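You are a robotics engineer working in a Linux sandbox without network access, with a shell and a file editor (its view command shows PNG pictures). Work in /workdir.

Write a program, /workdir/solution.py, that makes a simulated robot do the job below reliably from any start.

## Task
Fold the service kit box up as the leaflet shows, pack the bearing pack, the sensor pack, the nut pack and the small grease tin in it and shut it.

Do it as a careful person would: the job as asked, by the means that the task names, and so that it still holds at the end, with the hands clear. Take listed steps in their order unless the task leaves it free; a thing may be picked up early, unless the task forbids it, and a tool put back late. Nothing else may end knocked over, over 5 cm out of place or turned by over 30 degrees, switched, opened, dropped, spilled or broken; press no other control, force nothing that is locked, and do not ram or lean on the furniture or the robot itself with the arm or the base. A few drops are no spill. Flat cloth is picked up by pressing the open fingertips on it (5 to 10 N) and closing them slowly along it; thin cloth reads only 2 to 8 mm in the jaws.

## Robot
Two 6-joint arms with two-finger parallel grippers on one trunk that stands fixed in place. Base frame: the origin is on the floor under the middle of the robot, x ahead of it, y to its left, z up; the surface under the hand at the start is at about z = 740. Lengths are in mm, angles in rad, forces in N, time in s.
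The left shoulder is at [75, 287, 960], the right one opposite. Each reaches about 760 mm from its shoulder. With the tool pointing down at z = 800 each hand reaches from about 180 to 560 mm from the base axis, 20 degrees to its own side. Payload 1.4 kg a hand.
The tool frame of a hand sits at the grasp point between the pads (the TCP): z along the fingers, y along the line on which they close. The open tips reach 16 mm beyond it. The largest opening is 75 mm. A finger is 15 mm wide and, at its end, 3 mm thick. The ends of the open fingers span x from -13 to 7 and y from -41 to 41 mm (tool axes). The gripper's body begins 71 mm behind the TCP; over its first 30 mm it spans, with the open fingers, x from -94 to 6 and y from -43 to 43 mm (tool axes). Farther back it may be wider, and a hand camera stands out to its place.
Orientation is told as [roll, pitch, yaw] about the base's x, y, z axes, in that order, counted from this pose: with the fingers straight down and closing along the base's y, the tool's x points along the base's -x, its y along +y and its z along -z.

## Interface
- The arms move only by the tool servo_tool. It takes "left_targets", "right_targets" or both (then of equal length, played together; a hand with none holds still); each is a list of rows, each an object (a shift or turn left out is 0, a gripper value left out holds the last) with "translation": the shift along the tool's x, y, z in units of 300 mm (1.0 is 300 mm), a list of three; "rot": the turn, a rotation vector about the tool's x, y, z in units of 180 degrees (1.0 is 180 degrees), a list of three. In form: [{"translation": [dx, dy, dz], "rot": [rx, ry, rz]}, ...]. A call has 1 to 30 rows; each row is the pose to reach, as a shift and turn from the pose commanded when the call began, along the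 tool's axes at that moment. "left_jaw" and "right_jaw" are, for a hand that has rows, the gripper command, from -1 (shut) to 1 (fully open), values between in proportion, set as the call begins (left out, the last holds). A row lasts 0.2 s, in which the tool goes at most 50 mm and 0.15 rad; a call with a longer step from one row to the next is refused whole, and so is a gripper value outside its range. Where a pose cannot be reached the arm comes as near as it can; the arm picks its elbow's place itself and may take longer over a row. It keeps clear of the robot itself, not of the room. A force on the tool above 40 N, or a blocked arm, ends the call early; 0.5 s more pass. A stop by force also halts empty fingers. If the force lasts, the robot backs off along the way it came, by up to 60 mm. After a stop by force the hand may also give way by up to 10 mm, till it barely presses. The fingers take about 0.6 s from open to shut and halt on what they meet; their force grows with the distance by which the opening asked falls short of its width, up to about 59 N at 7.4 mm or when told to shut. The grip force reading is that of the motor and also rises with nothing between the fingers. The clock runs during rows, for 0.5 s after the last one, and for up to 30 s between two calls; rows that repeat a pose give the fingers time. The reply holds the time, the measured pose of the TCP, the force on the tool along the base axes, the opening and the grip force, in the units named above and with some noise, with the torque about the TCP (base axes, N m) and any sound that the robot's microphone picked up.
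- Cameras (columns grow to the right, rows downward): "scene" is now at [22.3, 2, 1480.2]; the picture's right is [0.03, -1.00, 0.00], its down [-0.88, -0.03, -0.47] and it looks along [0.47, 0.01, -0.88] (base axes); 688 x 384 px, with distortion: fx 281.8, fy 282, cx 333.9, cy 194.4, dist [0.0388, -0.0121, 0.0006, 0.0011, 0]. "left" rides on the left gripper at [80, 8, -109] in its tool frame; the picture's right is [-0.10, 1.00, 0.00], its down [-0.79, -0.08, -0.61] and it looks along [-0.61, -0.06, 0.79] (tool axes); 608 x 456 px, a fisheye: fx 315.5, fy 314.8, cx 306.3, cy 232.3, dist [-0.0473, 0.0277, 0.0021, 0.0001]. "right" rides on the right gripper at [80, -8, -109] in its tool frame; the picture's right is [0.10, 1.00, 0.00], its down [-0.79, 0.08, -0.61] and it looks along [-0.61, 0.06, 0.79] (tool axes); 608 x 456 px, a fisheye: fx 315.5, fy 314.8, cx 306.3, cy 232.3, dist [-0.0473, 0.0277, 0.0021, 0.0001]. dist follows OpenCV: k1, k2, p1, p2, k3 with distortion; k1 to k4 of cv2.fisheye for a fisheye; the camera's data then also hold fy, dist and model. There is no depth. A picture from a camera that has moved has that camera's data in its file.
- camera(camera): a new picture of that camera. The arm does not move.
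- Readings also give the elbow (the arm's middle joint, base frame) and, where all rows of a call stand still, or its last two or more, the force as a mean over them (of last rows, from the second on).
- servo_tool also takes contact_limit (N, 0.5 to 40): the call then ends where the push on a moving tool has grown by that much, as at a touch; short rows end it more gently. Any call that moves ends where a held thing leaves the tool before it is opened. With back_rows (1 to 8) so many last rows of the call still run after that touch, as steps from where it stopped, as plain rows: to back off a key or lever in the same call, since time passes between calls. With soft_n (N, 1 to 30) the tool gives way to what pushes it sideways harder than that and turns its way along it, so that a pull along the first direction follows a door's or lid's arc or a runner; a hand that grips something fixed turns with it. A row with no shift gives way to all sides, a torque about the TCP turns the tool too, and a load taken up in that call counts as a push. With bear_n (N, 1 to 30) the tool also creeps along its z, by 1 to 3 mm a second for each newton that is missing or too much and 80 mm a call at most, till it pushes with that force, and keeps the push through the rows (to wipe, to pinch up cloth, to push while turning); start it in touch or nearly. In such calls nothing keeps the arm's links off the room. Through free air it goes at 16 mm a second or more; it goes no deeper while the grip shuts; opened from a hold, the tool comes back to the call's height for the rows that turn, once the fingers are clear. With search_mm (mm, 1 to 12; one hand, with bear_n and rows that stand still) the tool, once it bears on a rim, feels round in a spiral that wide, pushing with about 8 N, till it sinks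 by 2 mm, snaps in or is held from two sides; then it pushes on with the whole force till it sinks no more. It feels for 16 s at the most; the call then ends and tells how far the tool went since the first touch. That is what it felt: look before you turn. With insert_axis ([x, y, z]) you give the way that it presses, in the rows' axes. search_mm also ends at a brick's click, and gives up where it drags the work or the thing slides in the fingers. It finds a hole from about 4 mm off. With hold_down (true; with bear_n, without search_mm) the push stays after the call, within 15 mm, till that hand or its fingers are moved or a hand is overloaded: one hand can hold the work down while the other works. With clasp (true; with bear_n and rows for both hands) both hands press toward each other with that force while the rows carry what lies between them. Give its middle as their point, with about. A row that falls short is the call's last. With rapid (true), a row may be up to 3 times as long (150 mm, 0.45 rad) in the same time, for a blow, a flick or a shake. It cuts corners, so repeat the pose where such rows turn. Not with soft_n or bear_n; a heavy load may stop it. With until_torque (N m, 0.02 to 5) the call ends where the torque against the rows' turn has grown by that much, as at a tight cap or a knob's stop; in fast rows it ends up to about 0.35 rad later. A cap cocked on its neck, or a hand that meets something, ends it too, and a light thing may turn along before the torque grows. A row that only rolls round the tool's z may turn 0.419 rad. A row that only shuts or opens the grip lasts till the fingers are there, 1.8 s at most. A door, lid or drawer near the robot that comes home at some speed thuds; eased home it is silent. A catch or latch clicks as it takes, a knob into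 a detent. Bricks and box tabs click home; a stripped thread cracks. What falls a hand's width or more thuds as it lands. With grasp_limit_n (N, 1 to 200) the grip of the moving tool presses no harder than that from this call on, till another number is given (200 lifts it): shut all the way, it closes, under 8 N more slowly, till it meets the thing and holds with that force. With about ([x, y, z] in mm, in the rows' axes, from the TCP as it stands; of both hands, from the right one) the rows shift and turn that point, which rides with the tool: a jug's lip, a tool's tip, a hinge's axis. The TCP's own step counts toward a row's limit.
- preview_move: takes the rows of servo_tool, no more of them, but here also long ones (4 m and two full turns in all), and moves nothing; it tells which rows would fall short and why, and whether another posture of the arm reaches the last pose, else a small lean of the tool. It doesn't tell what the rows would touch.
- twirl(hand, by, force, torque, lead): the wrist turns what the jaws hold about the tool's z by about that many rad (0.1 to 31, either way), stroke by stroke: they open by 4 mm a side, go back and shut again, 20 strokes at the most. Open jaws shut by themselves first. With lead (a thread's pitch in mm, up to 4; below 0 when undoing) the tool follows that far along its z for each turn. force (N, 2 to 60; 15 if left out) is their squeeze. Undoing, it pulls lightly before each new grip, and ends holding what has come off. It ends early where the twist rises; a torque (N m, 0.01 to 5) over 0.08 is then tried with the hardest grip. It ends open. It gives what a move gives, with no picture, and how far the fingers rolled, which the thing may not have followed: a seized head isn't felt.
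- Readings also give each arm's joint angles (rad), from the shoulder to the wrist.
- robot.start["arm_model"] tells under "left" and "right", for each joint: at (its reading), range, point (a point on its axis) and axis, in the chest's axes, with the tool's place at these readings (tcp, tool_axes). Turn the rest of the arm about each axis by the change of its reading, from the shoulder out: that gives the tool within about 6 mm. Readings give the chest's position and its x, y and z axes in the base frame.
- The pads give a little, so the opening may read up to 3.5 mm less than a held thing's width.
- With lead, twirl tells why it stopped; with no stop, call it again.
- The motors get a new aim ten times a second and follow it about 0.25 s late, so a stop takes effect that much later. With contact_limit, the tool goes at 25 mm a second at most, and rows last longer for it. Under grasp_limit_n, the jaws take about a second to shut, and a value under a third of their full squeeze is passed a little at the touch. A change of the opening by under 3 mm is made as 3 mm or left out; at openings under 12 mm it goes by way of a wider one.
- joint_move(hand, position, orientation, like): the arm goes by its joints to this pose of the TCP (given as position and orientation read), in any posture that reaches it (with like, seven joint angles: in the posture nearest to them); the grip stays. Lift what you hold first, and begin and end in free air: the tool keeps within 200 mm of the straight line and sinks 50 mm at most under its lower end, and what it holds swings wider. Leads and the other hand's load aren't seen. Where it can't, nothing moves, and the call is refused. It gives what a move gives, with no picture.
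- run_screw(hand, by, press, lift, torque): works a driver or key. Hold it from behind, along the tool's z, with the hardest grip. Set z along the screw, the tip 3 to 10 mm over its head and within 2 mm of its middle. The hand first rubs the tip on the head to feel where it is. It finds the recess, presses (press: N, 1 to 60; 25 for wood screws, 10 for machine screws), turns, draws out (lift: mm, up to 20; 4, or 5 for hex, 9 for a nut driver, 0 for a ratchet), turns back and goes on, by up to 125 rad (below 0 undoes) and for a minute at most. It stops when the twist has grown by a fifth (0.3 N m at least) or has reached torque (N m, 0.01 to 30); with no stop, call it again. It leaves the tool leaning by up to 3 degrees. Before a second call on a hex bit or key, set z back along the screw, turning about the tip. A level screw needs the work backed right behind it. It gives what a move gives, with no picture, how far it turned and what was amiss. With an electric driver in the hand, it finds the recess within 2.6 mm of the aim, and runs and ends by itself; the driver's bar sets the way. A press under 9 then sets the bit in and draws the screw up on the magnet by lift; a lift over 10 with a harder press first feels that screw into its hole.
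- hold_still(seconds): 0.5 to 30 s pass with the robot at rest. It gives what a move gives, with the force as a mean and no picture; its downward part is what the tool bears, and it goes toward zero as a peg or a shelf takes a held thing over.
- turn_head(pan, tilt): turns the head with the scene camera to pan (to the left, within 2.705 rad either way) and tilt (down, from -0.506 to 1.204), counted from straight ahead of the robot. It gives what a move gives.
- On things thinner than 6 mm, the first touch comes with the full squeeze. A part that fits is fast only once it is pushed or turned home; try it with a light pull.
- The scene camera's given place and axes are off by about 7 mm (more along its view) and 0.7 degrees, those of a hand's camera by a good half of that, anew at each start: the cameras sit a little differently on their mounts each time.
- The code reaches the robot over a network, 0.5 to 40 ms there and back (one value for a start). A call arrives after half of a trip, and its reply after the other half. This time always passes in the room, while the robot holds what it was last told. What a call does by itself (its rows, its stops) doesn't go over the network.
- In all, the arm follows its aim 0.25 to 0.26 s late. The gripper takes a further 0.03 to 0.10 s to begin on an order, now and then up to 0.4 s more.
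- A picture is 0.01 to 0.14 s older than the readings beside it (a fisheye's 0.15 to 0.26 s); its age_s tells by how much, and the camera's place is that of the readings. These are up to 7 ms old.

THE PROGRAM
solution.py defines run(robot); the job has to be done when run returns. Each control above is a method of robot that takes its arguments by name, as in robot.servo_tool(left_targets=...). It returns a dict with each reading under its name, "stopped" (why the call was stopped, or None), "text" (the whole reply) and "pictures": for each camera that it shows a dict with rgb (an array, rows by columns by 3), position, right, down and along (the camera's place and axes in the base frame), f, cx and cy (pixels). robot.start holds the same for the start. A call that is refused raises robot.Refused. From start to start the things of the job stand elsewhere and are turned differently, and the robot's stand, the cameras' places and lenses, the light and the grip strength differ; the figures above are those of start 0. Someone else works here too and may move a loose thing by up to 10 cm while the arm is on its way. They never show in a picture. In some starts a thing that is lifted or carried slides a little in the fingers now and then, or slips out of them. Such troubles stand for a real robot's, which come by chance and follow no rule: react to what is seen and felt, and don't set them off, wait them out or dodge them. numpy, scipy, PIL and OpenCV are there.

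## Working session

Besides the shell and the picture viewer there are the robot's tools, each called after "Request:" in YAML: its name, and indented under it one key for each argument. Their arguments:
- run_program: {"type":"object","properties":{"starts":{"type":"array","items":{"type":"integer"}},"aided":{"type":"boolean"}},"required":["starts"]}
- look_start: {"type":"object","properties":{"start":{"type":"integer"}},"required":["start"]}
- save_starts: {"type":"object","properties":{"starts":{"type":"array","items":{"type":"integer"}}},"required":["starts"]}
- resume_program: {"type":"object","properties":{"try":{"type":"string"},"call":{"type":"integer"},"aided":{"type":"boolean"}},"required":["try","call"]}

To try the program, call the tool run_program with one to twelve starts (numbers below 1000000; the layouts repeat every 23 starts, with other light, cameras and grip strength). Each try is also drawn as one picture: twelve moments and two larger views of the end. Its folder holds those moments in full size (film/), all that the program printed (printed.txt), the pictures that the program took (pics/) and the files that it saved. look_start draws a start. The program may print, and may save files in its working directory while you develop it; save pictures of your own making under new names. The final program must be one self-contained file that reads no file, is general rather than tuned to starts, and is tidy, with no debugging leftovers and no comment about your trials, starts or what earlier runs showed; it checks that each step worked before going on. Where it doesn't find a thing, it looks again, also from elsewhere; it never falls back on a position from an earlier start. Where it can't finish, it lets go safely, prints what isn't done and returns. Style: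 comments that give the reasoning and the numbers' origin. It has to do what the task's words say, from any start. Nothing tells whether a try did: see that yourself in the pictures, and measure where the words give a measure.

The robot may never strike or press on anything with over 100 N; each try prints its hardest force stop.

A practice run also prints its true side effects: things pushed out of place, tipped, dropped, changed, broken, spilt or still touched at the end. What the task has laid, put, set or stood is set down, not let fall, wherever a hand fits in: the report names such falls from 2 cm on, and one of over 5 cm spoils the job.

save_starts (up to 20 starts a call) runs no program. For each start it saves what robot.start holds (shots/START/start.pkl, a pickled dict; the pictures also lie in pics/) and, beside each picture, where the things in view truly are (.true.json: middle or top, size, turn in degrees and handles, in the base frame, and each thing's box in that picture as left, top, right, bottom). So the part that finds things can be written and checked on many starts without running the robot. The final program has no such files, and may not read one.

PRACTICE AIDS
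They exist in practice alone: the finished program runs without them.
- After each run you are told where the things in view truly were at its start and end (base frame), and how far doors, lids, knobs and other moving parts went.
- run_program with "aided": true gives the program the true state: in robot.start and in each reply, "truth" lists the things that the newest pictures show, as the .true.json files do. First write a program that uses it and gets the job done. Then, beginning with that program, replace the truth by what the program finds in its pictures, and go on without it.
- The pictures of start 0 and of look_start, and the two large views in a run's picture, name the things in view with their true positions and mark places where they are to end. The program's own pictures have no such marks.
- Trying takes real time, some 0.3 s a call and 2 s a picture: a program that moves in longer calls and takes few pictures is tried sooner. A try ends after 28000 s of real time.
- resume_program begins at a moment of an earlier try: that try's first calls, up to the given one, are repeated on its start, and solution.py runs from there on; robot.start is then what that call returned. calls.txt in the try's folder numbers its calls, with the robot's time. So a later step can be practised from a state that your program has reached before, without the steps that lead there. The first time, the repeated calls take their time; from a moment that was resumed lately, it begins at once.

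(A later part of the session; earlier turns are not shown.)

```bash
cd /workdir; cat src/f_fold.py
```

```text
# ---------------------------------------------------------------- the ways to fold

TORQUE = 1.25                      # N mm that a mm of crease resists with while it is being folded
SET = 0.58                         # the share of a fold that stays once it has been held for some seconds

# Where a hand may hold the blank down: panel, cost (the nearer to the floor the better), place in the flat blank.
HOLDING_SPOTS = [(name, cost, (x, y)) for name, cost, y in (("floor", 0, -35), ("floor", 0, 35), ("front", 2, -102), ("back", 2, 102),
                                                            ("inner", 6, -158), ("lid", 6, 170)) for x in (0, -50, 50)]
LID_SPOTS = [("lid", cost, (x, y)) for cost, y in ((0, 190), (3, 160)) for x in (0, -40, 40)]


def crease_length(name):
    panel = PANELS[name]
    p = apply(inverse(panel.crease), np.column_stack([panel.outline, np.zeros(len(panel.outline))]))
    return np.ptp(p[p[:, 0] < 0.5, 1])


def across(elevation, sign, lean=0):
    """In a crease's frame: fingers that point at the crease from this elevation and close across it."""
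    return axes((-cos(elevation), 0, -sin(elevation)), (0, sign, 0)) @ ry(np.radians(lean))


def against(key, way, box, names, opening=0):
    """Shift a key along `way` to where its fingers just touch these panels, coming from that way."""
    balls = place_balls(key.pose, hand_balls("left", opening)[:2 * len(FINGER)])
    shift = 60.0
    for _ in range(12):
        gap = box.gaps(balls + np.append(way * shift, 0))[among(names)].min()
        shift -= gap
        if gap < 0.3 or shift < -10:
            break
    return key.shifted(way * shift)


def flank_slope(R, outward):
    """By how many degrees the flank of the shut fingers that faces against `outward` looks upward."""
    near, far = (turn(frame(R=R), [(x, y, z) for x in (6, back) for y in (-thick, thick)]) for z, thick, back in ((16, 3, -6), (0, 5.3, -18)))
    run = (far @ outward).min() - (near @ outward).min()
    return np.degrees(np.arctan2(run, 16 * -R[2, 2]))


def polar(radius, angle):
    """A vector in a crease's frame."""
    return np.array([radius * cos(angle), 0, radius * sin(angle)])


def stages(start, end, step):
    return np.linspace(start, end, int(abs(end - start) / step) + 2)


def push(box, name, along, R, effort=1.0, finger=0.0):
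    """Fingers that push a panel round a level crease: by its edge while it is low, later on its face."""
    C, family = box.crease(name, along), [name] if name.startswith("side") else with_children(name)
    corners = apply(inverse(C), np.vstack([box.corners(other) for other in family if other == name or box.angles[other] < 50])) * (1, 0, 1)
    edge = turn(C, corners[np.linalg.norm(corners, axis=1).argmax()])
    span, out = np.linalg.norm(edge), unit(edge)
    normal, level = np.cross(C[:3, 1], out), np.cross(C[:3, 1], UP)
    rise = np.degrees(np.arctan2(out[2], out @ level)) % 360
    face = np.clip((rise - 60) / 30, 0, 1)
    radius = span - face * np.clip(0.3 * span, 17, 45)
    tip = C[:3, 3] + radius * out + (1 - face) * 17 * R[:, 2]
    tip[2] = max(tip[2], TABLE + 4)
    key = against(key_at(np.eye(4), tip, R, (0, finger, TIP)), level if rise < 90 else normal, box, family, 2 * abs(finger))
    # Friction lifts the edge only while the fingers also push toward the crease.
    slant = np.clip(rise + flank_slope(R, level) + 15, 28, 90)
    lift = TORQUE * crease_length(name) / radius
    force = -effort * lift * normal - (1 - face) * max(lift * cos(slant) / sin(slant), 6 * cos(rise)) * out
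    return Step(key.pushing(force), 2 * abs(finger), box, with_children(name) + ["table"], speed=25 if span < 120 else 45,
                steer=-normal if effort else None)


def push_plan(box, name, top, along, R, finger=0.0):
    start = box.angles[name]
    steps = [push(box.but({name: angle}), name, along, R, float(angle > start), finger) for angle in stages(start, top, 15)]
    beside = Step(steps[0].key.shifted(17 * box.crease(name)[:3, 0]), steps[0].opening, box, ["table"])
    touch = Step(steps[0].key.pushing((0, 0, 0)), steps[0].opening, box, steps[0].touching, speed=25)
    return [drawn_out(beside, 50), beside, touch] + steps


class Work:
    """An operation on the box.

    Its options are pairs of a cost and the arguments of one way to plan it. `places` are where the box may be
    put for it, the best first: y and yaw (degrees) at which the arms' reach and joint limits allow it.
    """
    spots, locked = HOLDING_SPOTS, False

    def __init__(self, name, places=()):
        self.name, self.places = name, places

    def __str__(self):
        return f"{type(self).__name__.lower()} of the {self.name}"

    def holds(self, eyes, box, steps, hand):
        """The options of the hand that holds the box down meanwhile, and the steps that it has to leave room for."""
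        boxes = [step.box for step in steps[::max(len(steps) // 3, 1)] + steps[-1:]]
        return [(cost + extra, (spot, R, boxes)) for name, extra, spot in self.spots
                if all(later.lies_flat(name) for later in boxes) and on_map(eyes.from_edge, apply(box.base, [(*spot, 0)]))[0] > 20
                for cost, R in leanings(np.eye(4), (0.5, SIGN[hand], 0), 30)], steps[::2] + steps[-1:]

    def hold_plan(self, box, spot, R, boxes):
        """Shut fingertips pressing on a panel that lies on the table."""
        key = key_at(box.base, (*spot, CARD + 1), box.base[:3, :3].T @ R, force=(0, 0, -20))
        flat = [name for name in PANELS if boxes[0].lies_flat(name)] + ["table"]
        return ([Step(key.shifted(-65 * R[:, 2]), 0, box)] + [Step(key.shifted(z * UP), 0, box, flat) for z in (6, 2, -2)] +
                [Step(key, 0, later, flat) for later in boxes])

    def act(self, space, hand, steps):
        return space.perform(hand, steps)


class Pinch(Work):
    """Lift a panel that lies flat: one fingertip presses beside its crease, the other pinches its edge."""
    spots = None

    def length(self):
        return PANELS[self.name].length + (PANELS["inner"].length if self.name == "top" else 0)

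    def options(self, eyes, box):
        reach, options = crease_length(self.name) / 2 - 30, []
        for along in (0, -reach, reach):
            crease, edge, beyond = on_map(eyes.from_edge, apply(box.crease(self.name, along), [(x, 0, 0) for x in (-5, self.length(), self.length() + 12)]))
            # The outer fingertip must not catch on the table's edge: it stands on the table, or the card overhangs.
            risk = 3 * max(8 - max(beyond, -edge), 0)
            options += [(abs(along) / 30 + risk + abs(lean) + (38 - top) * 1.5, (along, sign, lean, top)) for sign in (1, -1)
                        for lean in (0, -15, 15, -30, 30) for top in (38, 33, 28, 23) if crease > 10]
        return options

    def plan(self, box, along, sign, lean, top):
        name = self.name
        C, start = box.crease(name, along), box.angles[name] + (box.angles["inner"] if name == "top" else 0)
        corner = -6 * np.sign(lean)
        lead = max(start, 0) + 4.5           # by this the panel is ahead of the line between the fingertips
        span = self.length() * cos(lead)
        weight = 26 if start < 8 else 20
        touching = ["table", PANELS[name].parent] + with_children(name)

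        def step(z, tilt, opening, press=0, inward=0.0, **manner):
            inward *= np.clip((35 - tilt) / 20, 0, 1) * (1 if start < 8 else 0.6)
            key = key_at(C, (-5, 0, z), across(90 + tilt, sign, lean), (corner, -sign * opening / 2, TIP), (-inward * press, 0, -press))
            return Step(key, opening, box.but({name: tilt + lead}), touching, **manner)

        wide = span + 14
        steps = [step(40, -4.5, wide), step(7, -4.5, wide), step(0, -4.5, wide, 1, speed=12), step(0, -4.5, wide, weight, speed=12),
                 step(0, -4.5, wide, weight, 0.31, speed=12), step(0, -4.5, span + 2, weight, 0.31, grip=11)]
        steps += [step(0, tilt, span + 1, weight, 0.31, grip=11, spin=5) for tilt in np.linspace(-4.5, top, 4)[1:]]
        steps[-1].hold = 8
        steps += [Step(steps[-1].key.pushing((0, 0, -press)), 75, steps[-1].box, touching) for press in (10, 0)]
        return steps + [drawn_out(steps[-1], 50, box)]

    def outcome(self, box):
        return {"inner" if self.name == "top" else self.name: (15, 10)}


class Sweep(Work):
    """Push a panel whose edge is off the table so far past its place that it stays there when it springs back."""
    TOPS = {"side": 130, "front": 90, "wing": 152, "back": 90}

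    def __init__(self, name, places):
        super().__init__(name, places)
        self.top, self.spots = self.TOPS[name.rstrip("+-")], LID_SPOTS if name.startswith("wing") else HOLDING_SPOTS

    def options(self, eyes, box):
        reach = crease_length(self.name) / 2 - 25
        outward = box.crease(self.name)[:3, 0]
        return [(cost + abs(along) / 30 + max(-flank_slope(R, outward), 0), (along, R))
                for along in (0, -reach, reach) for cost, R in leanings(np.eye(4), -outward, 15)]

    def plan(self, box, along, R):
        steps = push_plan(box, self.name, self.top, along, R)
        steps[-1].hold = 10
        # The way back ends where the panel no longer follows.
        steps += [Step(step.key.pushing((0, 0, 0)), 0, step.box, step.touching) for step in steps[-2:2:-1]
                  if step.box.angles[self.name] > SET * self.top - 15]
        return steps + [drawn_out(steps[-1], 55)]

    def outcome(self, box):
        return {"front": {"front": (42, 15), "inner": (27, 8)}, "back": {"back": (33, 12), "lid": (13, 8)}}.get(
            self.name, {self.name: (0.62 * self.top, 25)})


class Twist(Work):
    """Fingers that reach down along an ear's upright crease, hold the ear by its faces and turn it in."""

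    def options(self, eyes, box):
        return [(abs(lean) / 2 + 2 * (150 - top) + i, (top, sign, lean, upright))
                for sign in (1, -1) for lean in (0, -12, 12, -24, 24) for top in (150, 142, 134) for i, upright in enumerate((90, 80, 100))]

    def plan(self, box, top, sign, lean, upright):
        name, side = self.name, PANELS[self.name].parent
        start, held = box.angles[name], box.but({side: upright})
        down, radius = -np.sign(box.crease(name)[2, 1]), PANELS[name].length - (9 if sign > 0 else 16)

        def step(shape, angle, opening, **manner):
            R = held.crease(name, fold=angle)[:3, :3] @ axes((0, down, 0), (sign, 0, 0)) @ ry(np.radians(lean))
            key = key_at(np.eye(4), apply(shape.crease(name, fold=angle), (radius, down * 4, 0)), R)
            return Step(key, opening, shape.but({name: angle}), [name], **manner)

        wide = 30 + abs(upright - box.angles[side]) / 2
        steps = [step(box, start, wide), step(held, start, wide)] + [step(held, angle, 3, grip=40) for angle in stages(start, top, 25)]
        steps[-1].hold = 12
        rest = min(SET * top, 90)
        steps += [step(held, rest, 3, grip=40), step(box, rest, 3, grip=40), step(box, rest, 24)]
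        return [drawn_out(steps[0], 45)] + steps + [drawn_out(steps[-1], 45)]

    def outcome(self, box):
        return {self.name: (84, 25)}


class Roll(Work):
    """Open fingers astride the front wall: the leading one rolls the inner wall over, the other backs the front."""

    def options(self, eyes, box):
        return [(abs(along - 40) / 2, (along, sign)) for along in (40, 30, 50, 58) for sign in (1, -1)]

    def plan(self, box, along, sign):
        start, top, inner = (box.angles[name] for name in ("front", "top", "inner"))
        C, family = box.crease("front", sign * along), with_children("front")
        touching, wide = family + ["front ear+", "front ear-"], 52

        def on_wall(front, top, over):
            """The spot on the inner wall that the leading fingertip keeps to."""
            return (polar(PANELS["front"].length, front) + polar(PANELS["top"].length, front + top) + polar(34, front + over) +
                    polar(CARD / 2, front + over - 90))

        def step(front, top, over, force, tilt=36, opening=wide):
            key = key_at(C, on_wall(front, top, over), across(90 - tilt, sign), (0, -sign * opening / 2, TIP), force)
            return Step(key, opening, box.but({"front": front, "top": top, "inner": over - top}), touching, speed=25)

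        steps = []
        for angle in np.linspace(start, 90, 3):
            steps.append(step(angle, top, top + inner, polar(2.2 * (angle - start) / (90 - start + 1), angle + 90)))
            steps[-1].key = against(steps[-1].key, C[:3, 0], steps[-1].box, family, wide).pushing(steps[-1].key.force)
        steps = [Step(steps[0].key.shifted(turn(C, shift)), wide, box) for shift in ((30, 0, 40), (10, 0, 0))] + steps
        steps += [step(90, 12, over, polar(3.5, 180 + over)) for over in np.linspace(top + inner, 90, 4)[1:]]
        backing = np.array([CARD / 2, 0, 22])
        for top, over, press, squeeze in ((12, 100, 12, 0), (15, 120, 16, 4), (25, 140, 14, 7), (45, 160, 12, 8), (60, 180, 12, 9)):
            line = on_wall(90, top, over) - backing
            tilt = np.clip(np.degrees(np.arctan2(line[2], -line[0])) - (over - 100) / 10, -5, 36)
            steps.append(step(90, top, over, (0, 0, -press), tilt, np.linalg.norm(line)))
            steps[-1].opening -= squeeze
        done = steps[-1].box.but({"top": 90, "inner": 90, "side+": 90, "side-": 90})

        def seat(lean, height, press, opening=10, grip=8):
            key = key_at(C, (-3.4, 0, height), across(90, sign, lean), (-6, 0, TIP))
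            return Step(Key(key.pose, (0, 0, -press), (-85, 0, -71)), opening, done, touching + ["body", "side+", "side-"], speed=20, grip=grip)

        steps += [seat(0, 19, 0), seat(12, 9, 5), seat(24, 9, 10), seat(26, 9, 20), seat(20, 9, 0), seat(20, 9, 0, 26, None)]
        return steps + [seat(0, 75, 0, 26, None)]

    def act(self, space, hand, steps):
        arms, clicks = space.arms, space.arms.clicks
        if space.perform(hand, steps[:-3]):
            for press in (25, 29, 33, 37, 41):
                if arms.clicks >= clicks + 2 or not arms.move(rest=4, **{hand: steps[-4].key.pushing((0, 0, -press))}):
                    break
                space.eyes.note(f"seat {press}", hand)  # DEV
        self.locked = arms.clicks > clicks
        return space.perform(hand, steps[-3:])

    def outcome(self, box):
        if not self.locked:
            return {"front": (55, 20), "top": (30, 10), "inner": (70, 25)}
        return {"front": (90, 0), "top": (80, 0), "inner": (100, 0), **{name + end: (90, 0) for name in ("side", "front ear") for end in "+-"}}


class Bend(Work):
    """Fingers that hold the flap by its faces and turn it; the lid leans back as far as the wrist needs."""

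    def options(self, eyes, box):
        return [((118 - top) * 2 + (50 - low) / 4 + abs(lean) / 3 + abs(along - 30) / 10, (top, low, along * sign, sign, lean))
                for top in (118, 110) for low in (45, 30, 15, 2) for along in (30, 0, 50) for sign in (1, -1) for lean in (0, -15, 15, -30)]

    def plan(self, box, top, low, along, sign, lean):
        back, start = box.angles["back"], box.angles["flap"]

        def step(share, angle, opening, **manner):
            shape = box.but({"back": back + share * min(low - back, 0), "flap": angle})
            key = key_at(shape.crease("flap", along, angle), (14, 0, 0), across(0, sign, lean))
            return Step(key, opening, shape, ["flap", "lid"], **manner)

        steps = [step(0, start, 30)] + [step(share, start + share * (top - start), 3, grip=45) for share in np.linspace(0, 1, 6)]
        steps[-1].hold = 12
        steps += [step(0.6, SET * top, 3, grip=45), step(0.6, SET * top, 26)]
        return [drawn_out(steps[0], 50)] + steps + [drawn_out(steps[-1], 50)]

    def outcome(self, box):
        return {"back": (box.angles["back"] - 7, 6), "flap": (67, 15)}


def way_to(box, goal, share=1.0):
    """The box on its way to a place. It turns with its long lid on the robot's side, away from the leaflet."""
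    start, end = (np.array([*T[:2, 3], (np.arctan2(T[1, 0], T[0, 0]) + np.pi / 2) % (2 * np.pi) - np.pi / 2]) for T in (box.base, goal))
    count = int(share * np.linalg.norm((end - start) * (1, 1, 200)) / 40) + 2
    return [box.but(base=on_table(*place)) for place in np.linspace(start, start + share * (end - start), count)]


class Drag(Work):
    """Fingers that take a standing wall by its faces and slide the box to a place, or a part of the way."""
    spots = None

    def __init__(self, goal):
        super().__init__("box")
        self.goal = goal

    def options(self, eyes, box):
        return [(60 * (1 - share) + abs(lean) / 3 + abs(along) / 15, (name, along, sign, lean, share))
                for name in SIDES if box.angles[name] > 55 for along in (0, -40, 40) for sign in (1, -1)
                for lean in (0, -15, 15, -30, 30) for share in (1, 0.6, 0.3)]

    def plan(self, box, name, along, sign, lean, share):
        # Leant inward a little, a loose wall keeps the floor on the table.
        angle = box.angles[name]
        held = angle if box.angles["front"] > 80 else angle + 5

        def step(shape, angle, opening, lift=0, **manner):
            key = key_at(shape.crease(name, along, angle), (PANELS[name].length - 22, 0, 0), across(0, sign, lean))
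            return Step(key.shifted(lift * UP), opening, shape, [name], **manner)

        way = way_to(box, self.goal, share)
        steps = [step(box, angle, 34), step(box, angle, 3, grip=25)] + [step(shape, held, 3, 2, grip=25, spin=20) for shape in way]
        steps += [step(way[-1], angle, 3, grip=25, spin=20, exact=True), step(way[-1], angle, 26)]
        return [drawn_out(steps[0], 50)] + steps + [drawn_out(steps[-1], 50)]

    def outcome(self, box):
        return {}


class Shut(Work):
    """Open fingers: the leading one pushes the lid over, and the other comes to stand behind the back wall."""
    LATE = 8                       # so many of its last steps come after the other hand has left the front wall

    def options(self, eyes, box):
        return [(abs(lean) / 3, (sign, lean)) for sign in (1, -1) for lean in (0, -12, 12, -24, 24)]

    def plan(self, box, sign, lean):
        upright, half = box.but({"back": 90}), 35
        C = box.crease("back")

        def tilted(tilt):
            return C[:3, :3] @ across(90 - tilt, sign, lean)

        def step(angle, tilt=None, press=0.0):
            shape = upright.but({"lid": angle, "flap": box.angles["flap"] if angle < 66 else 100})
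            lid = shape.crease("lid", fold=angle)
            point, radius = (-6 * np.sign(lean), -sign * half, TIP), 55
            if tilt is None:
                # The rear fingertip stays 2 mm behind the wall and 18 mm under the hinge.
                rear = apply(inverse(lid), apply(shape.crease("lid"), (-18, 0, -CARD / 2 - 2)))
                radius = rear[0] + np.sqrt(4 * half ** 2 - (rear[2] + CARD / 2) ** 2)
                tilt = 90 - angle + np.degrees(np.arcsin((rear[2] + CARD / 2) / (2 * half)))
            key = key_at(np.eye(4), apply(lid, (radius, 0, -CARD / 2)), tilted(tilt), point, press * lid[:3, 2])
            return Step(key, 2 * half, shape, ["lid", "back"], speed=35, exact=not press)

        steps = push_plan(box, "back", 90, 0, tilted(32), -sign * half)
        steps += [push(upright.but({"lid": max(box.angles["lid"], 15)}), "lid", 0, tilted(32), 1.0, -sign * half)]
        steps += [step(30, 32), step(45, 36), step(58), step(69), step(73), step(77), step(83), step(90), step(90, press=8), step(90)]
        return steps + [drawn_out(steps[-1], 100)]

    def holds(self, eyes, box, steps, hand):
        steps = steps[:-self.LATE][-3:]
        return [(abs(lean) / 2 + abs(along) / 10 + abs(elevation - 42), (along, sign, lean, elevation, [step.box for step in steps[1:]]))
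                for along in (0, -30, 30) for sign in (1, -1) for lean in (0, -15, 15) for elevation in (42, 35)], steps

    def hold_plan(self, box, along, sign, lean, elevation, boxes):
        """Slightly open fingers astride the front wall's upper edge: one presses on its top, one backs its face."""
        C, touching, half = box.crease("front", along), with_children("front"), 5
        key = key_at(C, (2 - 2 * half * sin(elevation), 0, 53), across(elevation, sign, lean), (-6 * np.sign(lean), -sign * half, TIP))
        beside, above = (Step(key.shifted(turn(C, shift)), 2 * half, box, touching, speed=25) for shift in ((10, 0, 4), (0, 0, 3)))
        return [drawn_out(beside, 45), beside, above] + [Step(key.pushing((0, 0, -12)), 2 * half, later, touching, speed=25) for later in boxes]

    def tuck_plan(self, box, along, sign, lean):
        """Shut fingertips on the flap's face draw the lid down, and bend the flap in before it meets the front wall."""
        back, start = box.angles["back"], box.angles["flap"]
        high = 180 - back - box.angles["lid"]

        def step(slope, angle, dip, radius=30):
            shape = box.but({"back": 89, "lid": 91 - slope, "flap": angle}) if angle > start else box
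            F = shape.crease("flap", along, angle)
            R = box.crease("front")[:3, :3] @ across(dip, sign, lean)
            key = against(key_at(np.eye(4), apply(F, (radius, 0, 0)), R), -F[:3, 2], shape, ["flap"])
            return Step(key, 0, shape, ["flap", "lid"] + with_children("front"), speed=20, exact=True)

        steps = [step(high, start, 42), step(high, 85, 38), step(high, 104, 34), step(21, 104, 34), step(17, 104, 34), step(13, 102, 34, 27)]
        away = Step(steps[-1].key.shifted(turn(box.base, (0, -22, 6))), 0, steps[-1].box, ["flap"])
        return [drawn_out(steps[0], 50), drawn_out(steps[0], 10)] + steps + [away, drawn_out(away, 50)]

    def act(self, space, hand, steps):
        arms, eyes, other = space.arms, space.eyes, OTHER[hand]
        early, late = steps[:-self.LATE], steps[-self.LATE:]
        space.perform(hand, early)
        space.withdraw(other)
        eyes.expect({"back": (90, 3), "lid": (58, 6), "flap": (eyes.box.angles["flap"], 6)})
        eyes.glance(other)
        options = [(abs(lean) / 2 + abs(along) / 10, (along, sign, lean)) for along in (0, -20, 20) for sign in (1, -1) for lean in (0, -15, 15)]
        choice = space.choose(other, options, partial(self.tuck_plan, eyes.box), space.swept(hand, early[-1:] + late[:3]))
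        if choice is None:
            raise Trouble("the flap cannot be reached")
        tuck = space.approach(other, self.tuck_plan, choice[1])
        space.perform(other, tuck[:5])
        for lid, finger in zip(late[:3], tuck[5:8]):
            arms.move(20, **{hand: lid.key, other: finger.key})
            arms.settle(hand)
            arms.settle(other)
            eyes.note("in", other)  # DEV
        space.perform(hand, late[3:4])
        space.perform(other, tuck[-2:])
        eyes.expect({"lid": (83, 4), "flap": (90, 20)})
        eyes.glance(other)
        if eyes.box.angles["flap"] < 75:
            raise Trouble("the flap has missed the box")
        return space.perform(hand, late[4:])

    def outcome(self, box):
        return {"back": (89, 5), "lid": (92, 12), "flap": (88, 8)}
```

```bash
cd /workdir; cat src/e1_picture.py src/e2_belief.py src/e4_eyes.py
```

```text
# ---------------------------------------------------------------- pictures
# Colours are told apart by their hue: log(red / green) and log(blue / green), which shade leaves alone.
# Each picture is first balanced so that the table has the colour below; the hues were measured that way.

EDGE = [0.07, 0.12]
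TABLE_COLOUR = np.array([90.0, 150.0, 117.0])
HUES = {"table": (-0.51, -0.25), "card": (0.18, -0.29), "bearing pack": (-0.43, 0.48), "sensor pack": (0.01, -0.02),
        "nut pack": (0.85, -0.11), "small grease tin": (0.15, -1.0)}


def sample(image, uv):
    """The image's values at these pixel positions; 0 outside it."""
    flat = np.clip(uv, -9, 9999).astype(np.float32).reshape(-1, uv.shape[-2], 2)
    return cv2.remap(image.astype(np.float32, copy=False), flat, None, cv2.INTER_LINEAR).reshape(uv.shape[:-1] + image.shape[2:])


def hue_of(rgb):
    return np.log(rgb[..., ::2] / rgb[..., 1:2])


def table_colour(rgb):
    """The commonest green in a picture; None if there is too little of it."""
    pixels = rgb[::3, ::3].reshape(-1, 3)
    hue = hue_of(pixels)
    green = (hue[:, 0] < -0.3) & (hue[:, 1] < 0.05) & (pixels[:, 1] > 70)
    if green.sum() < 400:
        return None
    green &= np.linalg.norm(hue - np.median(hue[green], 0), axis=1) < 0.15
    return np.median(pixels[green], 0)


class Picture:
    def __init__(self, camera, data, usual_table):
        self.camera, self.data = camera, data
        self.reported = frame(data["position"], axes(data["along"], data["right"]))
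        self.pose = self.reported                  # where the camera is believed to have been
        self.matrix = np.array([[data["f"], 0, data["cx"]], [0, data["fy"], data["cy"]], [0, 0, 1]])
        self.fisheye, self.dist = data["model"] == "fisheye", np.array(data["dist"], float)
        rgb = cv2.GaussianBlur(data["rgb"].astype(np.float32), (0, 0), 0.8) + 1
        self.table = table_colour(rgb)
        if self.table is None:
            self.table = usual_table
        self.rgb = rgb * (TABLE_COLOUR / self.table).astype(np.float32)
        self.hue, self.light = hue_of(self.rgb), self.rgb.max(2)
        # Closing the mask fills the dark flutes in the cut edges.
        self.card = cv2.morphologyEx((self.has_hue("card", 0.16) & (self.light > 55)).astype(np.uint8), cv2.MORPH_CLOSE, np.ones((3, 3))) > 0
        # Edges, from 0 to 1: steps in red of 8 to 25 percent within a few pixels. The card's own grain stays below that.
        step = cv2.morphologyEx(np.log(self.rgb[..., 0]), cv2.MORPH_GRADIENT, np.ones((3, 3)))
        self.edges = cv2.GaussianBlur(cv2.dilate(np.clip((step - EDGE[0]) / EDGE[1], 0, 1), np.ones((3, 3))), (0, 0), 1)
        # The grippers are nearly black; what lies behind them is unknown.
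        dark = cv2.morphologyEx(((self.light < 80) & ~self.card).astype(np.uint8), cv2.MORPH_OPEN, np.ones((5, 5)))
        self.seen = 1 - cv2.dilate(dark, np.ones((7, 7)))

    def has_hue(self, name, within):
        return ((self.hue - np.float32(HUES[name])) ** 2).sum(2) < within ** 2

    def project(self, points, pose=None):
        x, y, z = np.moveaxis(apply(inverse(self.pose if pose is None else pose), points), -1, 0)
        k = self.dist
        if self.fisheye:
            r = np.hypot(x, y) + 1e-9
            angle = np.arctan2(r, z)
            a2 = angle ** 2
            scale = angle * (1 + a2 * (k[0] + a2 * (k[1] + a2 * (k[2] + a2 * k[3])))) / r
            u, v = x * scale, y * scale
        else:
            x, y = x / np.maximum(z, 1), y / np.maximum(z, 1)
            r2 = np.minimum(x * x + y * y, 3)
            scale = 1 + r2 * (k[0] + r2 * (k[1] + r2 * k[4]))
            u, v = x * scale + 2 * k[2] * x * y + k[3] * (r2 + 2 * x * x), y * scale + k[2] * (r2 + 2 * y * y) + 2 * k[3] * x * y
        return np.stack([u, v], -1) * self.matrix.diagonal()[:2] + self.matrix[:2, 2]

    def rays(self, uv):
        undistort = cv2.fisheye.undistortPoints if self.fisheye else cv2.undistortPoints
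        xy = undistort(uv.astype(float)[:, None], self.matrix, self.dist)[:, 0]
        rays = np.column_stack([xy, np.ones(len(xy))])
        return turn(self.pose, rays / np.linalg.norm(rays, axis=1)[:, None])

    def hide(self, balls):
        """Mark what the arms may cover as unknown. Balls close to the camera are its own dark gripper."""
        local = apply(inverse(self.pose), balls[:, :3])
        distances = np.linalg.norm(local, axis=1)
        for (u, v), radius, distance, depth in zip(self.project(balls[:, :3]), balls[:, 3], distances, local[:, 2]):
            if depth > 0.3 * distance and radius > 20 and distance > 3 * radius:
                size = self.data["f"] * (radius + 14) / (distance if self.fisheye else depth ** 1.5 / distance ** 0.5)
                cv2.circle(self.seen, (int(u), int(v)), int(size), 0, -1)


def best_of(score, start, spans, counts, rounds=3):
    """Grid search that closes in: score takes rows of parameters. Gives the best row and its score."""
    best, spans = np.array(start, float), np.array(spans, float)
    for _ in range(rounds):
        grid = np.stack(np.meshgrid(*(np.linspace(-s, s, n) for s, n in zip(spans, counts))), -1).reshape(-1, len(spans)) + best
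        scores = np.concatenate([score(grid[i:i + 2000]) for i in range(0, len(grid), 2000)])
        best, spans, counts = grid[scores.argmax()], 2 * spans / (np.array(counts) - 1), [7] * len(spans)
    return best, scores.max()


def camera_mount(picture, tool, opening):
    """Where a hand's camera sits in the tool's frame: as reported, but shifted so that the fingers' outline fits."""
    outline = np.array([(6, 15.3, -30), (6, 8.8, -15), (6, 5.3, 0), (6, 2.7, 16), (6, 0, 16), (-5.3, 0, 16), (-19.1, 0, 0), (-28.6, 0, -15)])
    outline = np.vstack([np.linspace(a, b, 8)[1:-1] for a, b in zip(outline, outline[1:])]) + (0, opening / 2, 0)
    points, mount = np.vstack([outline, outline[::-1] * (1, -1, 1)]), inverse(tool) @ picture.reported
    along = np.gradient(picture.project(points, mount).reshape(-1, 6, 2), axis=1).reshape(-1, 2)
    outward = along[:, ::-1] * (-1, 1) / np.linalg.norm(along, axis=1)[:, None]
    light = np.minimum(picture.light, 130)

    def contrast(shifts, gap):
        uv = picture.project(points - shifts[:, None], mount)
        return (sample(light, uv + gap * outward) - sample(light, uv - gap * outward)).mean(1)

    shift = best_of(lambda shifts: contrast(shifts, 3), (0, 0, 0), (14, 10, 14), (19, 15, 19), 1)[0]
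    return frame(best_of(lambda shifts: contrast(shifts, 1), shift, (3, 3, 3), (9, 9, 9))[0]) @ mount


# ---------------------------------------------------------------- what the pictures tell of the box and the arms
# One Kalman filter holds the errors of both arms and of the head's camera, the box's place and its creases'
# angles. Its measurements are the places where the box's outline shows against something that is not card.

ERRORS = {"left": slice(0, 24), "right": slice(24, 48), "scene": slice(48, 54)}
PLACE, ANGLES = slice(54, 57), slice(57, 71)
# An arm's errors: joint offsets and sag in hundredths of a rad (per N m), then nudges of its stand and of its tool.
ARM_MEAN = np.concatenate([np.zeros(6), (0, 0.1, 0.1, 1.2, 1.2, 0), np.zeros(12)])
ARM_SPREAD = np.array([1.5, 2.5, 2.5, 5, 3, 5, 0, 0.15, 0.3, 0.6, 0.6, 0.5, 9, 6, 4, 2.5, 2.5, 2.5, 1, 1, 1, 1.5, 1.5, 1.5])
SCENE_SPREAD = np.array([7, 7, 11, 2.5, 2.5, 2.5])
FAMILIES = np.array([among(with_children(name)) for name in CREASES]).T


def rim_points():
    """Points every 7 mm along all panels' rims: the panel's number, the point and the outward direction."""
    rows = []
    for i, panel in enumerate(PANELS.values()):
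        for a, b, normal in zip(panel.outline, np.roll(panel.outline, -1, 0), panel.normals):
            count = int(np.linalg.norm(b - a) / 7)
            rows += [(i, *(a + (b - a) * (k + 0.5) / count), CARD / 2, *normal, 0) for k in range(count)]
    rows = np.array(rows)
    return rows[:, 0].astype(int), rows[:, 1:4], rows[:, 4:]


RIM_PANEL, RIM_POINT, RIM_OUTWARD = rim_points()
RIM_CUT = ((RIM_POINT + RIM_OUTWARD)[:, :2] @ NORMALS - OFFSETS).max(2).min(0) > 0          # not a crease


def placed_rims(box):
    """Where the rims' points are, with their outward directions and their panels' normals."""
    frames = np.array([box.frames[name] for name in PANELS])[RIM_PANEL]
    points, outward = (np.einsum("nij,nj->ni", frames[:, :3, :3], v) for v in (RIM_POINT, RIM_OUTWARD))
    return points + frames[:, :3, 3], outward, frames[:, :3, 2]


def dots(a, b):
    return (a * b).sum(-1, keepdims=True)


def units(vectors):
    return vectors / (np.linalg.norm(vectors, axis=-1, keepdims=True) + 1e-12)


def outline(box, picture, doubts):
    """The points of the box's outline in a picture: their panels, places, and outward directions across the view.

    Left out are the panels beyond a crease in doubt, and all that they may cover.
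    """
    (points, outward, face), eye = placed_rims(box), picture.pose[:3, 3]
    view = points - eye
    # Where the rim itself shows, the outline is its far edge.
    points = points + face * CARD / 2 * np.sign(dots(view, face)) * -np.sign(dots(view, outward))
    across_view = units(np.cross(np.cross(face, outward), view))
    facing = dots(across_view, outward)
    across_view *= np.sign(facing)
    beyond = points + across_view * (3 + 3 * np.linalg.norm(view, axis=1)[:, None] / picture.data["f"])
    rays = units(beyond - eye)
    free = np.isinf(box.hits(eye, rays)).all(0) & (abs(facing[:, 0]) > 0.08)
    for name, (_, spread) in doubts.items():
        free &= ~among(with_children(name))[RIM_PANEL]
        for angle in np.clip(box.angles[name] + np.array([-1.2, -0.6, 0.6, 1.2]) * spread, 0, 180):
            free[free] = np.isinf(box.but({name: angle}).hits(eye, rays[free], with_children(name))).all(0)
    return RIM_PANEL[free], points[free], across_view[free]


def find_edges(picture, uv, normals, spread):
    """Along each normal, how far it is to the likeliest change from card to something else; NaN where none shows."""
    reach = np.clip(3 * spread + 2.5, 0, 60)
    s = np.arange(-np.ceil(reach.max()) - 3, np.ceil(reach.max()) + 3.1, 0.5)
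    lines = uv[:, None] + s[:, None] * normals[:, None]
    warmth = sample(picture.rgb @ np.float32([1, -0.5, -0.5]), lines)
    card, seen = sample(picture.card, lines), sample(picture.seen, lines)
    fall = warmth[:, 4:-8] - warmth[:, 8:-4]
    peak = (fall >= np.roll(fall, 1, 1)) & (fall > np.roll(fall, -1, 1)) & (fall > 10)
    peak &= (card[:, :-12] > 0.5) & (card[:, 12:] < 0.5) & (seen[:, 6:-6] > 0.9) & (abs(s[6:-6]) < reach[:, None])
    peak[:, [0, -1]] = False
    best = np.where(peak, np.log(np.clip(fall, 1, 30)) - (s[6:-6] / reach[:, None]) ** 2, -9).argmax(1).clip(1, fall.shape[1] - 2)
    before, at, after = (fall[np.arange(len(uv)), best + k] for k in (-1, 0, 1))
    return np.where(peak.any(1), s[6:-6][best] + 0.25 * (after - before) / (2 * at - before - after + 1e-9), np.nan)


class Belief:
    def __init__(self):
        self.mean = np.concatenate([ARM_MEAN, ARM_MEAN, np.zeros(23)])
        self.cover = np.diag(np.concatenate([ARM_SPREAD, ARM_SPREAD, SCENE_SPREAD, np.zeros(3), np.full(14, 0.7)]) ** 2)
        self.mount = {}

    def box(self):
        x, y, yaw = self.mean[PLACE]
        return Shape(on_table(x, y, yaw / 200), dict(zip(CREASES, self.mean[ANGLES])))

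    def spreads(self):
        return dict(zip(CREASES, np.sqrt(self.cover.diagonal()[ANGLES])))

    def copy(self):
        twin = Belief()
        twin.mean, twin.cover, twin.mount = self.mean.copy(), self.cover.copy(), self.mount
        return twin

    def assume(self, slots, values, spread):
        """Forget what was known of these entries."""
        self.mean[slots], self.cover[slots], self.cover[:, slots] = values, 0, 0
        self.loosen(slots, spread)

    def loosen(self, slots, spread):
        slots = np.arange(len(self.mean))[slots]
        self.cover[slots, slots] += np.square(spread)

    def camera(self, picture, mean):
        errors = mean[ERRORS[picture.camera]]
        if picture.camera == "scene":
            return picture.reported @ nudge(errors)
        return true_pose(picture.camera, picture.joints, errors) @ self.mount[picture.camera]

    def motions(self, picture, box):
        """How a unit of each entry moves the box against the camera: rows of (shift at the origin, turn)."""
        rows = np.zeros((len(self.mean), 6))
        for i in np.r_[ERRORS[picture.camera]]:
            change = picture.pose @ inverse(self.camera(picture, self.mean + 0.01 * (np.arange(len(self.mean)) == i)))
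            rows[i] = np.append(change[:3, 3], rotvec(change[:3, :3])) / 0.01
        pivots = [(box.base[:3, 3], UP / 200)] + [(C[:3, 3], -np.radians(C[:3, 1])) for C in map(box.crease, CREASES)]
        rows[PLACE.start:ANGLES.stop] = [*np.eye(6)[:2], *(np.append(np.cross(point, axis), axis) for point, axis in pivots)]
        return rows

    def align(self, picture, doubts):
        """Fit the outline to a picture. Gives each point's panel and whether it was found."""
        prior, cover, floor = self.mean.copy(), self.cover, 0
        picture.pose = self.camera(picture, prior)
        motions = self.motions(picture, self.box())
        for _ in range(6):
            panels, points, outward = outline(self.box(), picture, doubts)
            uv = picture.project(points)
            used = sample(picture.seen, uv) > 0.9 if len(uv) else []
            if np.sum(used) < 8:
                self.mean = prior
                return panels[:0], np.zeros(0, bool)
            panels, points, outward, uv = panels[used], points[used], outward[used], uv[used]
            slopes = np.stack([picture.project(points + 0.1 * step) - uv for step in np.eye(3)], 2) / 0.1
            along = np.einsum("nij,nj->ni", slopes, np.cross(outward, points - picture.pose[:3, 3]))
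            normals = units(along[:, ::-1] * (1, -1))
            pull = np.einsum("ni,nij->nj", normals, slopes)
            normals, pull = (v * np.sign(dots(pull, outward)) for v in (normals, pull))
            J = np.column_stack([pull, np.cross(points, pull)]) @ motions.T
            J[:, ANGLES] *= FAMILIES[panels]
            spread = np.maximum(np.sqrt(((J @ cover) * J).sum(1)), floor)
            offsets = find_edges(picture, uv, normals, spread)
            found = np.isfinite(offsets)
            # An edge is good to half a pixel and the blank's measures to half a mm; five neighbours share their errors.
            noise = np.hypot(0.5, 0.5 * np.linalg.norm(pull[found], axis=1))
            J, wanted = J[found], offsets[found] + J[found] @ (self.mean - prior)
            for softness in (0.6, 0.3, 0.15, 0.08):
                misses = wanted - J @ (self.mean - prior)
                weights = 1 / (5 * noise ** 2) / (1 + (misses / (1.5 * noise + softness * spread[found])) ** 2) ** 2
                cover = np.linalg.solve(np.eye(len(prior)) + self.cover @ (J.T * weights) @ J, self.cover)
                self.mean = prior + cover @ J.T @ (weights * wanted)
            picture.pose, floor = self.camera(picture, self.mean), np.median(spread) / 2.5
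        self.cover = (cover + cover.T) / 2
        misses = abs(wanted - J @ (self.mean - prior))
        found[found] = misses < 1 + 2 * noise
        self.misses = misses  # DEV
        return panels, found


def locate(box, pictures, spans, counts):
    """The shift and turn (as in PLACE) that lay the box over most card in these pictures."""
    points = np.vstack([apply(box.frames[name], RIM_POINT[RIM_PANEL == i][::4] - 4 * RIM_OUTWARD[RIM_PANEL == i][::4])
                        for i, name in enumerate(PANELS)]) - box.base[:3, 3]
    maps = [cv2.GaussianBlur((2.0 * picture.card - 1) * picture.seen, (0, 0), 1.5).astype(np.float32) for picture in pictures]

    def score(rows):
        placed = np.einsum("rij,nj->rni", [rz(yaw / 200) for yaw in rows[:, 2]], points) + (rows * (1, 1, 0))[:, None] + box.base[:3, 3]
        return sum(sample(image, picture.project(placed)).mean(1) for image, picture in zip(maps, pictures)) / len(pictures)

    return best_of(score, (0, 0, 0), spans, counts)


def misfit(box, name, angles, picture):
    """How badly each of these angles of a crease explains a picture.

    It is the area (cm2) in which card is wrongly there or missing, and the length (cm) of cut edges that do not
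    show, less that of those that do. Only these tell a panel from the card behind it.
    """
    family, eye = with_children(name), picture.pose[:3, 3]
    shapes = [box.but({name: angle}) for angle in angles]
    corners = picture.project(np.vstack([shape.corners(other) for shape in shapes[::3] + shapes[-1:] for other in family]))
    low, high = (np.clip(v, 0, np.array(picture.card.shape[::-1]) - 1).astype(int) for v in (corners.min(0) - 8, corners.max(0) + 8))
    step = int(np.sqrt(np.prod(high - low) / 4000)) + 1
    v, u = (a.ravel() for a in np.mgrid[low[1]:high[1]:step, low[0]:high[0]:step])
    v, u = (a[picture.seen[v, u] > 0] for a in (v, u))
    if len(u) < 30:
        return np.zeros(len(angles))
    rays, card = picture.rays(np.column_stack([u, v])), picture.card[v, u]
    bare = np.isinf(box.hits(eye, rays, [other for other in PANELS if other not in family])).all(0)
    pixel = np.linalg.norm(box.crease(name)[:3, 3] - eye) / picture.data["f"]          # mm
    own = among(family)[RIM_PANEL]
    drawn = np.zeros(picture.card.shape, np.uint8)

    def edges(shape, chosen):
        points = placed_rims(shape)[0][chosen & RIM_CUT]
        distances = np.linalg.norm(points - eye, axis=1)
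        uv = picture.project(points)
        return uv[(shape.hits(eye, units(points - eye)).min(0) > distances - 7) & (sample(picture.seen, uv) > 0.9)]

    # An edge that the other panels account for is no evidence.
    for spot in edges(box, ~own):
        cv2.circle(drawn, tuple(spot.astype(int)), int(5 / pixel) + 1, 1, -1)
    evidence = (0.45 - picture.edges) * (1 - drawn)
    costs = []
    for shape in shapes:
        wrong = np.isinf(shape.hits(eye, rays[bare], family)).all(0) == card[bare]
        uv = edges(shape, own)
        costs.append((wrong.sum() * (step * pixel / 10) ** 2, 0.7 * sample(evidence, uv).sum() if len(uv) else 0))
    picture.parts = np.array(costs)  # DEV
    return np.sum(costs, 1)


# ---------------------------------------------------------------- looking

class Eyes:
    """What is known of the scene, kept up to date from pictures."""

    def __init__(self, robot):
        self.robot, self.belief = robot, Belief()
        self.arms = Arms(robot, self.errors)
        self.items = {name: Item(name) for name in ITEMS}
        self.to_leaflet = self.from_edge = np.full(MAP.shape[:2], 1000.0)
        self.doubts, self.lost, self.pictures = {}, False, []
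        self.table_colours, self.joints = {}, {}
        for camera, data in robot.start["pictures"].items():
            picture = Picture(camera, data, TABLE_COLOUR)
            self.table_colours[camera] = picture.table
            if camera in HANDS:
                self.belief.mount[camera] = camera_mount(picture, read_pose(robot.start, camera), self.arms.opening(camera))
                self.joints[camera] = self.arms.joints(camera)
        self.box = self.belief.box()

    def errors(self, hand):
        return self.belief.mean[ERRORS[hand]]

    def other_gaps(self, balls):
        gaps = np.hypot(on_map(self.to_leaflet, balls), np.maximum(balls[:, 2] - TABLE - LEAFLET_HEIGHT, 0)) - balls[:, 3] - 8
        low = balls[:, 2] - balls[:, 3] < TABLE + ITEM_HEIGHT + 25
        for item in self.items.values() if low.any() else ():
            if item.pose is not None:
                gaps[low] = np.minimum(gaps[low], item.gaps(balls[low]))
        return gaps

    def picture(self, camera):
        picture = Picture(camera, self.robot.camera(camera=camera)["pictures"][camera], self.table_colours[camera])
        self.table_colours[camera] = picture.table
        slots = ERRORS[camera]
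        if camera in HANDS:
            # What the arm's model misses changes with the posture: the tool's nudge may wander as the arm moves.
            picture.joints = self.arms.joints(camera)
            self.belief.loosen(slice(slots.stop - 6, slots.stop), 0.3 + min(np.linalg.norm(picture.joints - self.joints[camera]), 1) * 0.7)
            self.joints[camera] = picture.joints
        else:
            self.belief.loosen(slots, 0.1)
        picture.pose = self.belief.camera(picture, self.belief.mean)
        for hand in HANDS:
            picture.hide(arm_balls(hand, self.arms.joints(hand), self.arms.opening(hand), self.arms.pose(hand)))
        return picture

    def survey(self):
        """Find the flat blank, the table and the leaflet from above; False if the blank is not seen."""
        picture = self.picture("scene")
        blank = patches(from_above(picture, picture.card, CARD) > 0.5)
        if not blank:
            return False
        # The blank's area has its middle 51 mm from the floor's.
        middle = MAP[blank[0]].mean(0)
        tries, fits = [], []
        for yaw in np.radians(np.arange(0, 360, 30)):
            place = np.append(middle - rz(yaw)[:2, 1] * 51, 200 * yaw)
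            shift, score = locate(self.box.but(base=on_table(*place[:2], yaw)), [picture], (30, 30, 52), (7, 7, 7))
            tries.append((score, place + shift))
        # Turned end for end the blank covers nearly the same area: its outline decides.
        for _, place in sorted(tries, key=lambda entry: -entry[0])[:4]:
            belief = self.belief.copy()
            belief.assume(PLACE, place, (8, 8, 8))
            found = belief.align(picture, {})[1]
            fits.append((found.mean() if len(found) > 60 else 0, belief))
        share, belief = max(fits, key=lambda entry: entry[0])
        if share < 0.85:
            return False
        self.belief, picture.pose = belief, belief.camera(picture, belief.mean)
        self.box = self.belief.box()
        return self.map_table(picture)

    def map_table(self, picture):
        green = from_above(picture, picture.has_hue("table", 0.25) & (picture.light > 70)) > 0.5
        top = np.zeros(MAP.shape[:2], np.uint8)
        parts = [part for part in patches(green) if part.sum() > 500]
        if not parts:
            return False
        cv2.fillConvexPoly(top, cv2.convexHull(np.argwhere(np.any(parts, 0))[:, ::-1].astype(np.int32)), 1)
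        self.from_edge = distance_to(1 - top) - distance_to(top)
        # Whatever else is large on the table is taken to stand upright on all the table that it hides.
        other = (top > 0) & ~green & (distance_to(footprint(self.box)) > 12) & (from_above(picture, picture.seen) > 0.5)
        other = cv2.morphologyEx(other.astype(np.uint8), cv2.MORPH_OPEN, cv2.getStructuringElement(cv2.MORPH_ELLIPSE, (21, 21)))
        self.to_leaflet = distance_to(other) - 10
        self.find_items(picture, self.items.values())
        return True

    def find_items(self, picture, items, within=np.inf):
        """Note where the picture shows these items, within so many mm of where they were; gives those seen."""
        seen, base = [], inverse(self.box.base)
        inside = (abs(MAP @ base[:2, :2].T + base[:2, 3]) < (85, 68)).all(2) & (self.box.angles["front"] > 80)
        for item in items:
            allowed = (self.from_edge > -10) & (self.to_leaflet > 0)
            if item.pose is not None:
                allowed &= np.linalg.norm(MAP - item.pose[:2, 3], axis=2) < within
            for cells, height in ((allowed & ~inside, 0), (allowed & inside, CARD)):
                pose = item.find(picture, cells, height) if cells.any() and item not in seen else None
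                if pose is not None:
                    item.pose, item.packed = pose, on_map(inside, pose[None, :2, 3])[0] > 0.5
                    seen.append(item)
        return seen

    def expect(self, angles, base=None):
        """The box has been touched: it may have shifted, and these creases are now at about (angle, spread)."""
        self.pictures = []
        self.belief.loosen(ANGLES, 2)
        if base is not None:
            self.belief.assume(PLACE, (*base[:2, 3], 200 * np.arctan2(base[1, 0], base[0, 0])), 7)
        self.belief.loosen(PLACE, (3, 3, 5))
        for name, (angle, spread) in angles.items():
            self.belief.assume([ANGLES.start + CREASES.index(name)], angle, 4 if spread else 1)
            self.doubts.pop(name, None)
            if spread:
                self.doubts[name] = angle, spread
        self.box = self.belief.box()

    def agrees(self, picture, belief):
        """Adopt the belief, fitted to the picture, if the outline is mostly there; None if too little of it is in view.

        A panel whose outline is missing while the rest fits has its crease put in doubt.
        """
        doubts = dict(self.doubts)
        for _ in range(2):
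            fitted = belief.copy()
            panels, found = fitted.align(picture, doubts)
            self.last = panels, found  # DEV
            missing = [name for i, name in enumerate(PANELS) if name in CREASES and np.sum(panels == i) >= 8 and found[panels == i].mean() < 0.3]
            if not missing or found.mean() < 0.45:
                break
            doubts.update({name: (self.box.angles[name], 15) for name in missing})
        if len(found) >= 15 and found.mean() > 0.7:
            self.belief, self.box, self.doubts = fitted, fitted.box(), doubts
            return True
        picture.pose = self.belief.camera(picture, self.belief.mean)
        return None if len(found) < 15 else False

    def glance(self, camera):
        """Take a picture as the camera stands, and learn from it."""
        picture = self.picture(camera)
        self.belief.loosen(PLACE, 0.5)
        before = self.belief.copy()
        verdict = self.agrees(picture, before)
        if verdict is False:
            moved = before.copy()
            moved.assume(PLACE, moved.mean[PLACE] + locate(self.box, [picture], (112, 112, 120), (17, 17, 9))[0], (5, 5, 8))
            if self.agrees(picture, moved):
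                verdict, before, self.pictures = True, moved, []
        self.lost = self.lost if verdict is None else not verdict
        if verdict is not False:
            self.pictures = self.pictures[-3:] + [picture]
        if verdict is not False and self.doubts:
            for name in [name for name in CREASES if name in self.doubts]:
                self.read_angle(name, before)
            if verdict:
                self.agrees(picture, before)
        return picture

    def read_angle(self, name, also):
        """Try all angles of a crease on the last pictures; the doubt ends when two or more leave only one."""
        guess, spread = self.doubts[name]
        angles = np.arange(max(guess - 4 * spread, -4), min(guess + 4 * spread, 176), 3.0)
        for picture in self.pictures:
            picture.pose = self.belief.camera(picture, self.belief.mean)
        cost = sum(misfit(self.box, name, angles, picture) for picture in self.pictures) / 0.4 + np.log1p(((angles - guess) / spread) ** 2)
        odds = np.exp(cost.min() - cost)
        best = angles[cost.argmin()]
        near = abs(angles - best) < 7
        for belief in (self.belief, also):
            belief.assume([ANGLES.start + CREASES.index(name)], odds[near] @ angles[near] / odds[near].sum(), 3)
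        self.box = self.belief.box()
        self.curve = angles, cost  # DEV
        if odds[near].sum() > 0.97 * odds.sum() and len(self.pictures) > 1:
            del self.doubts[name]
```

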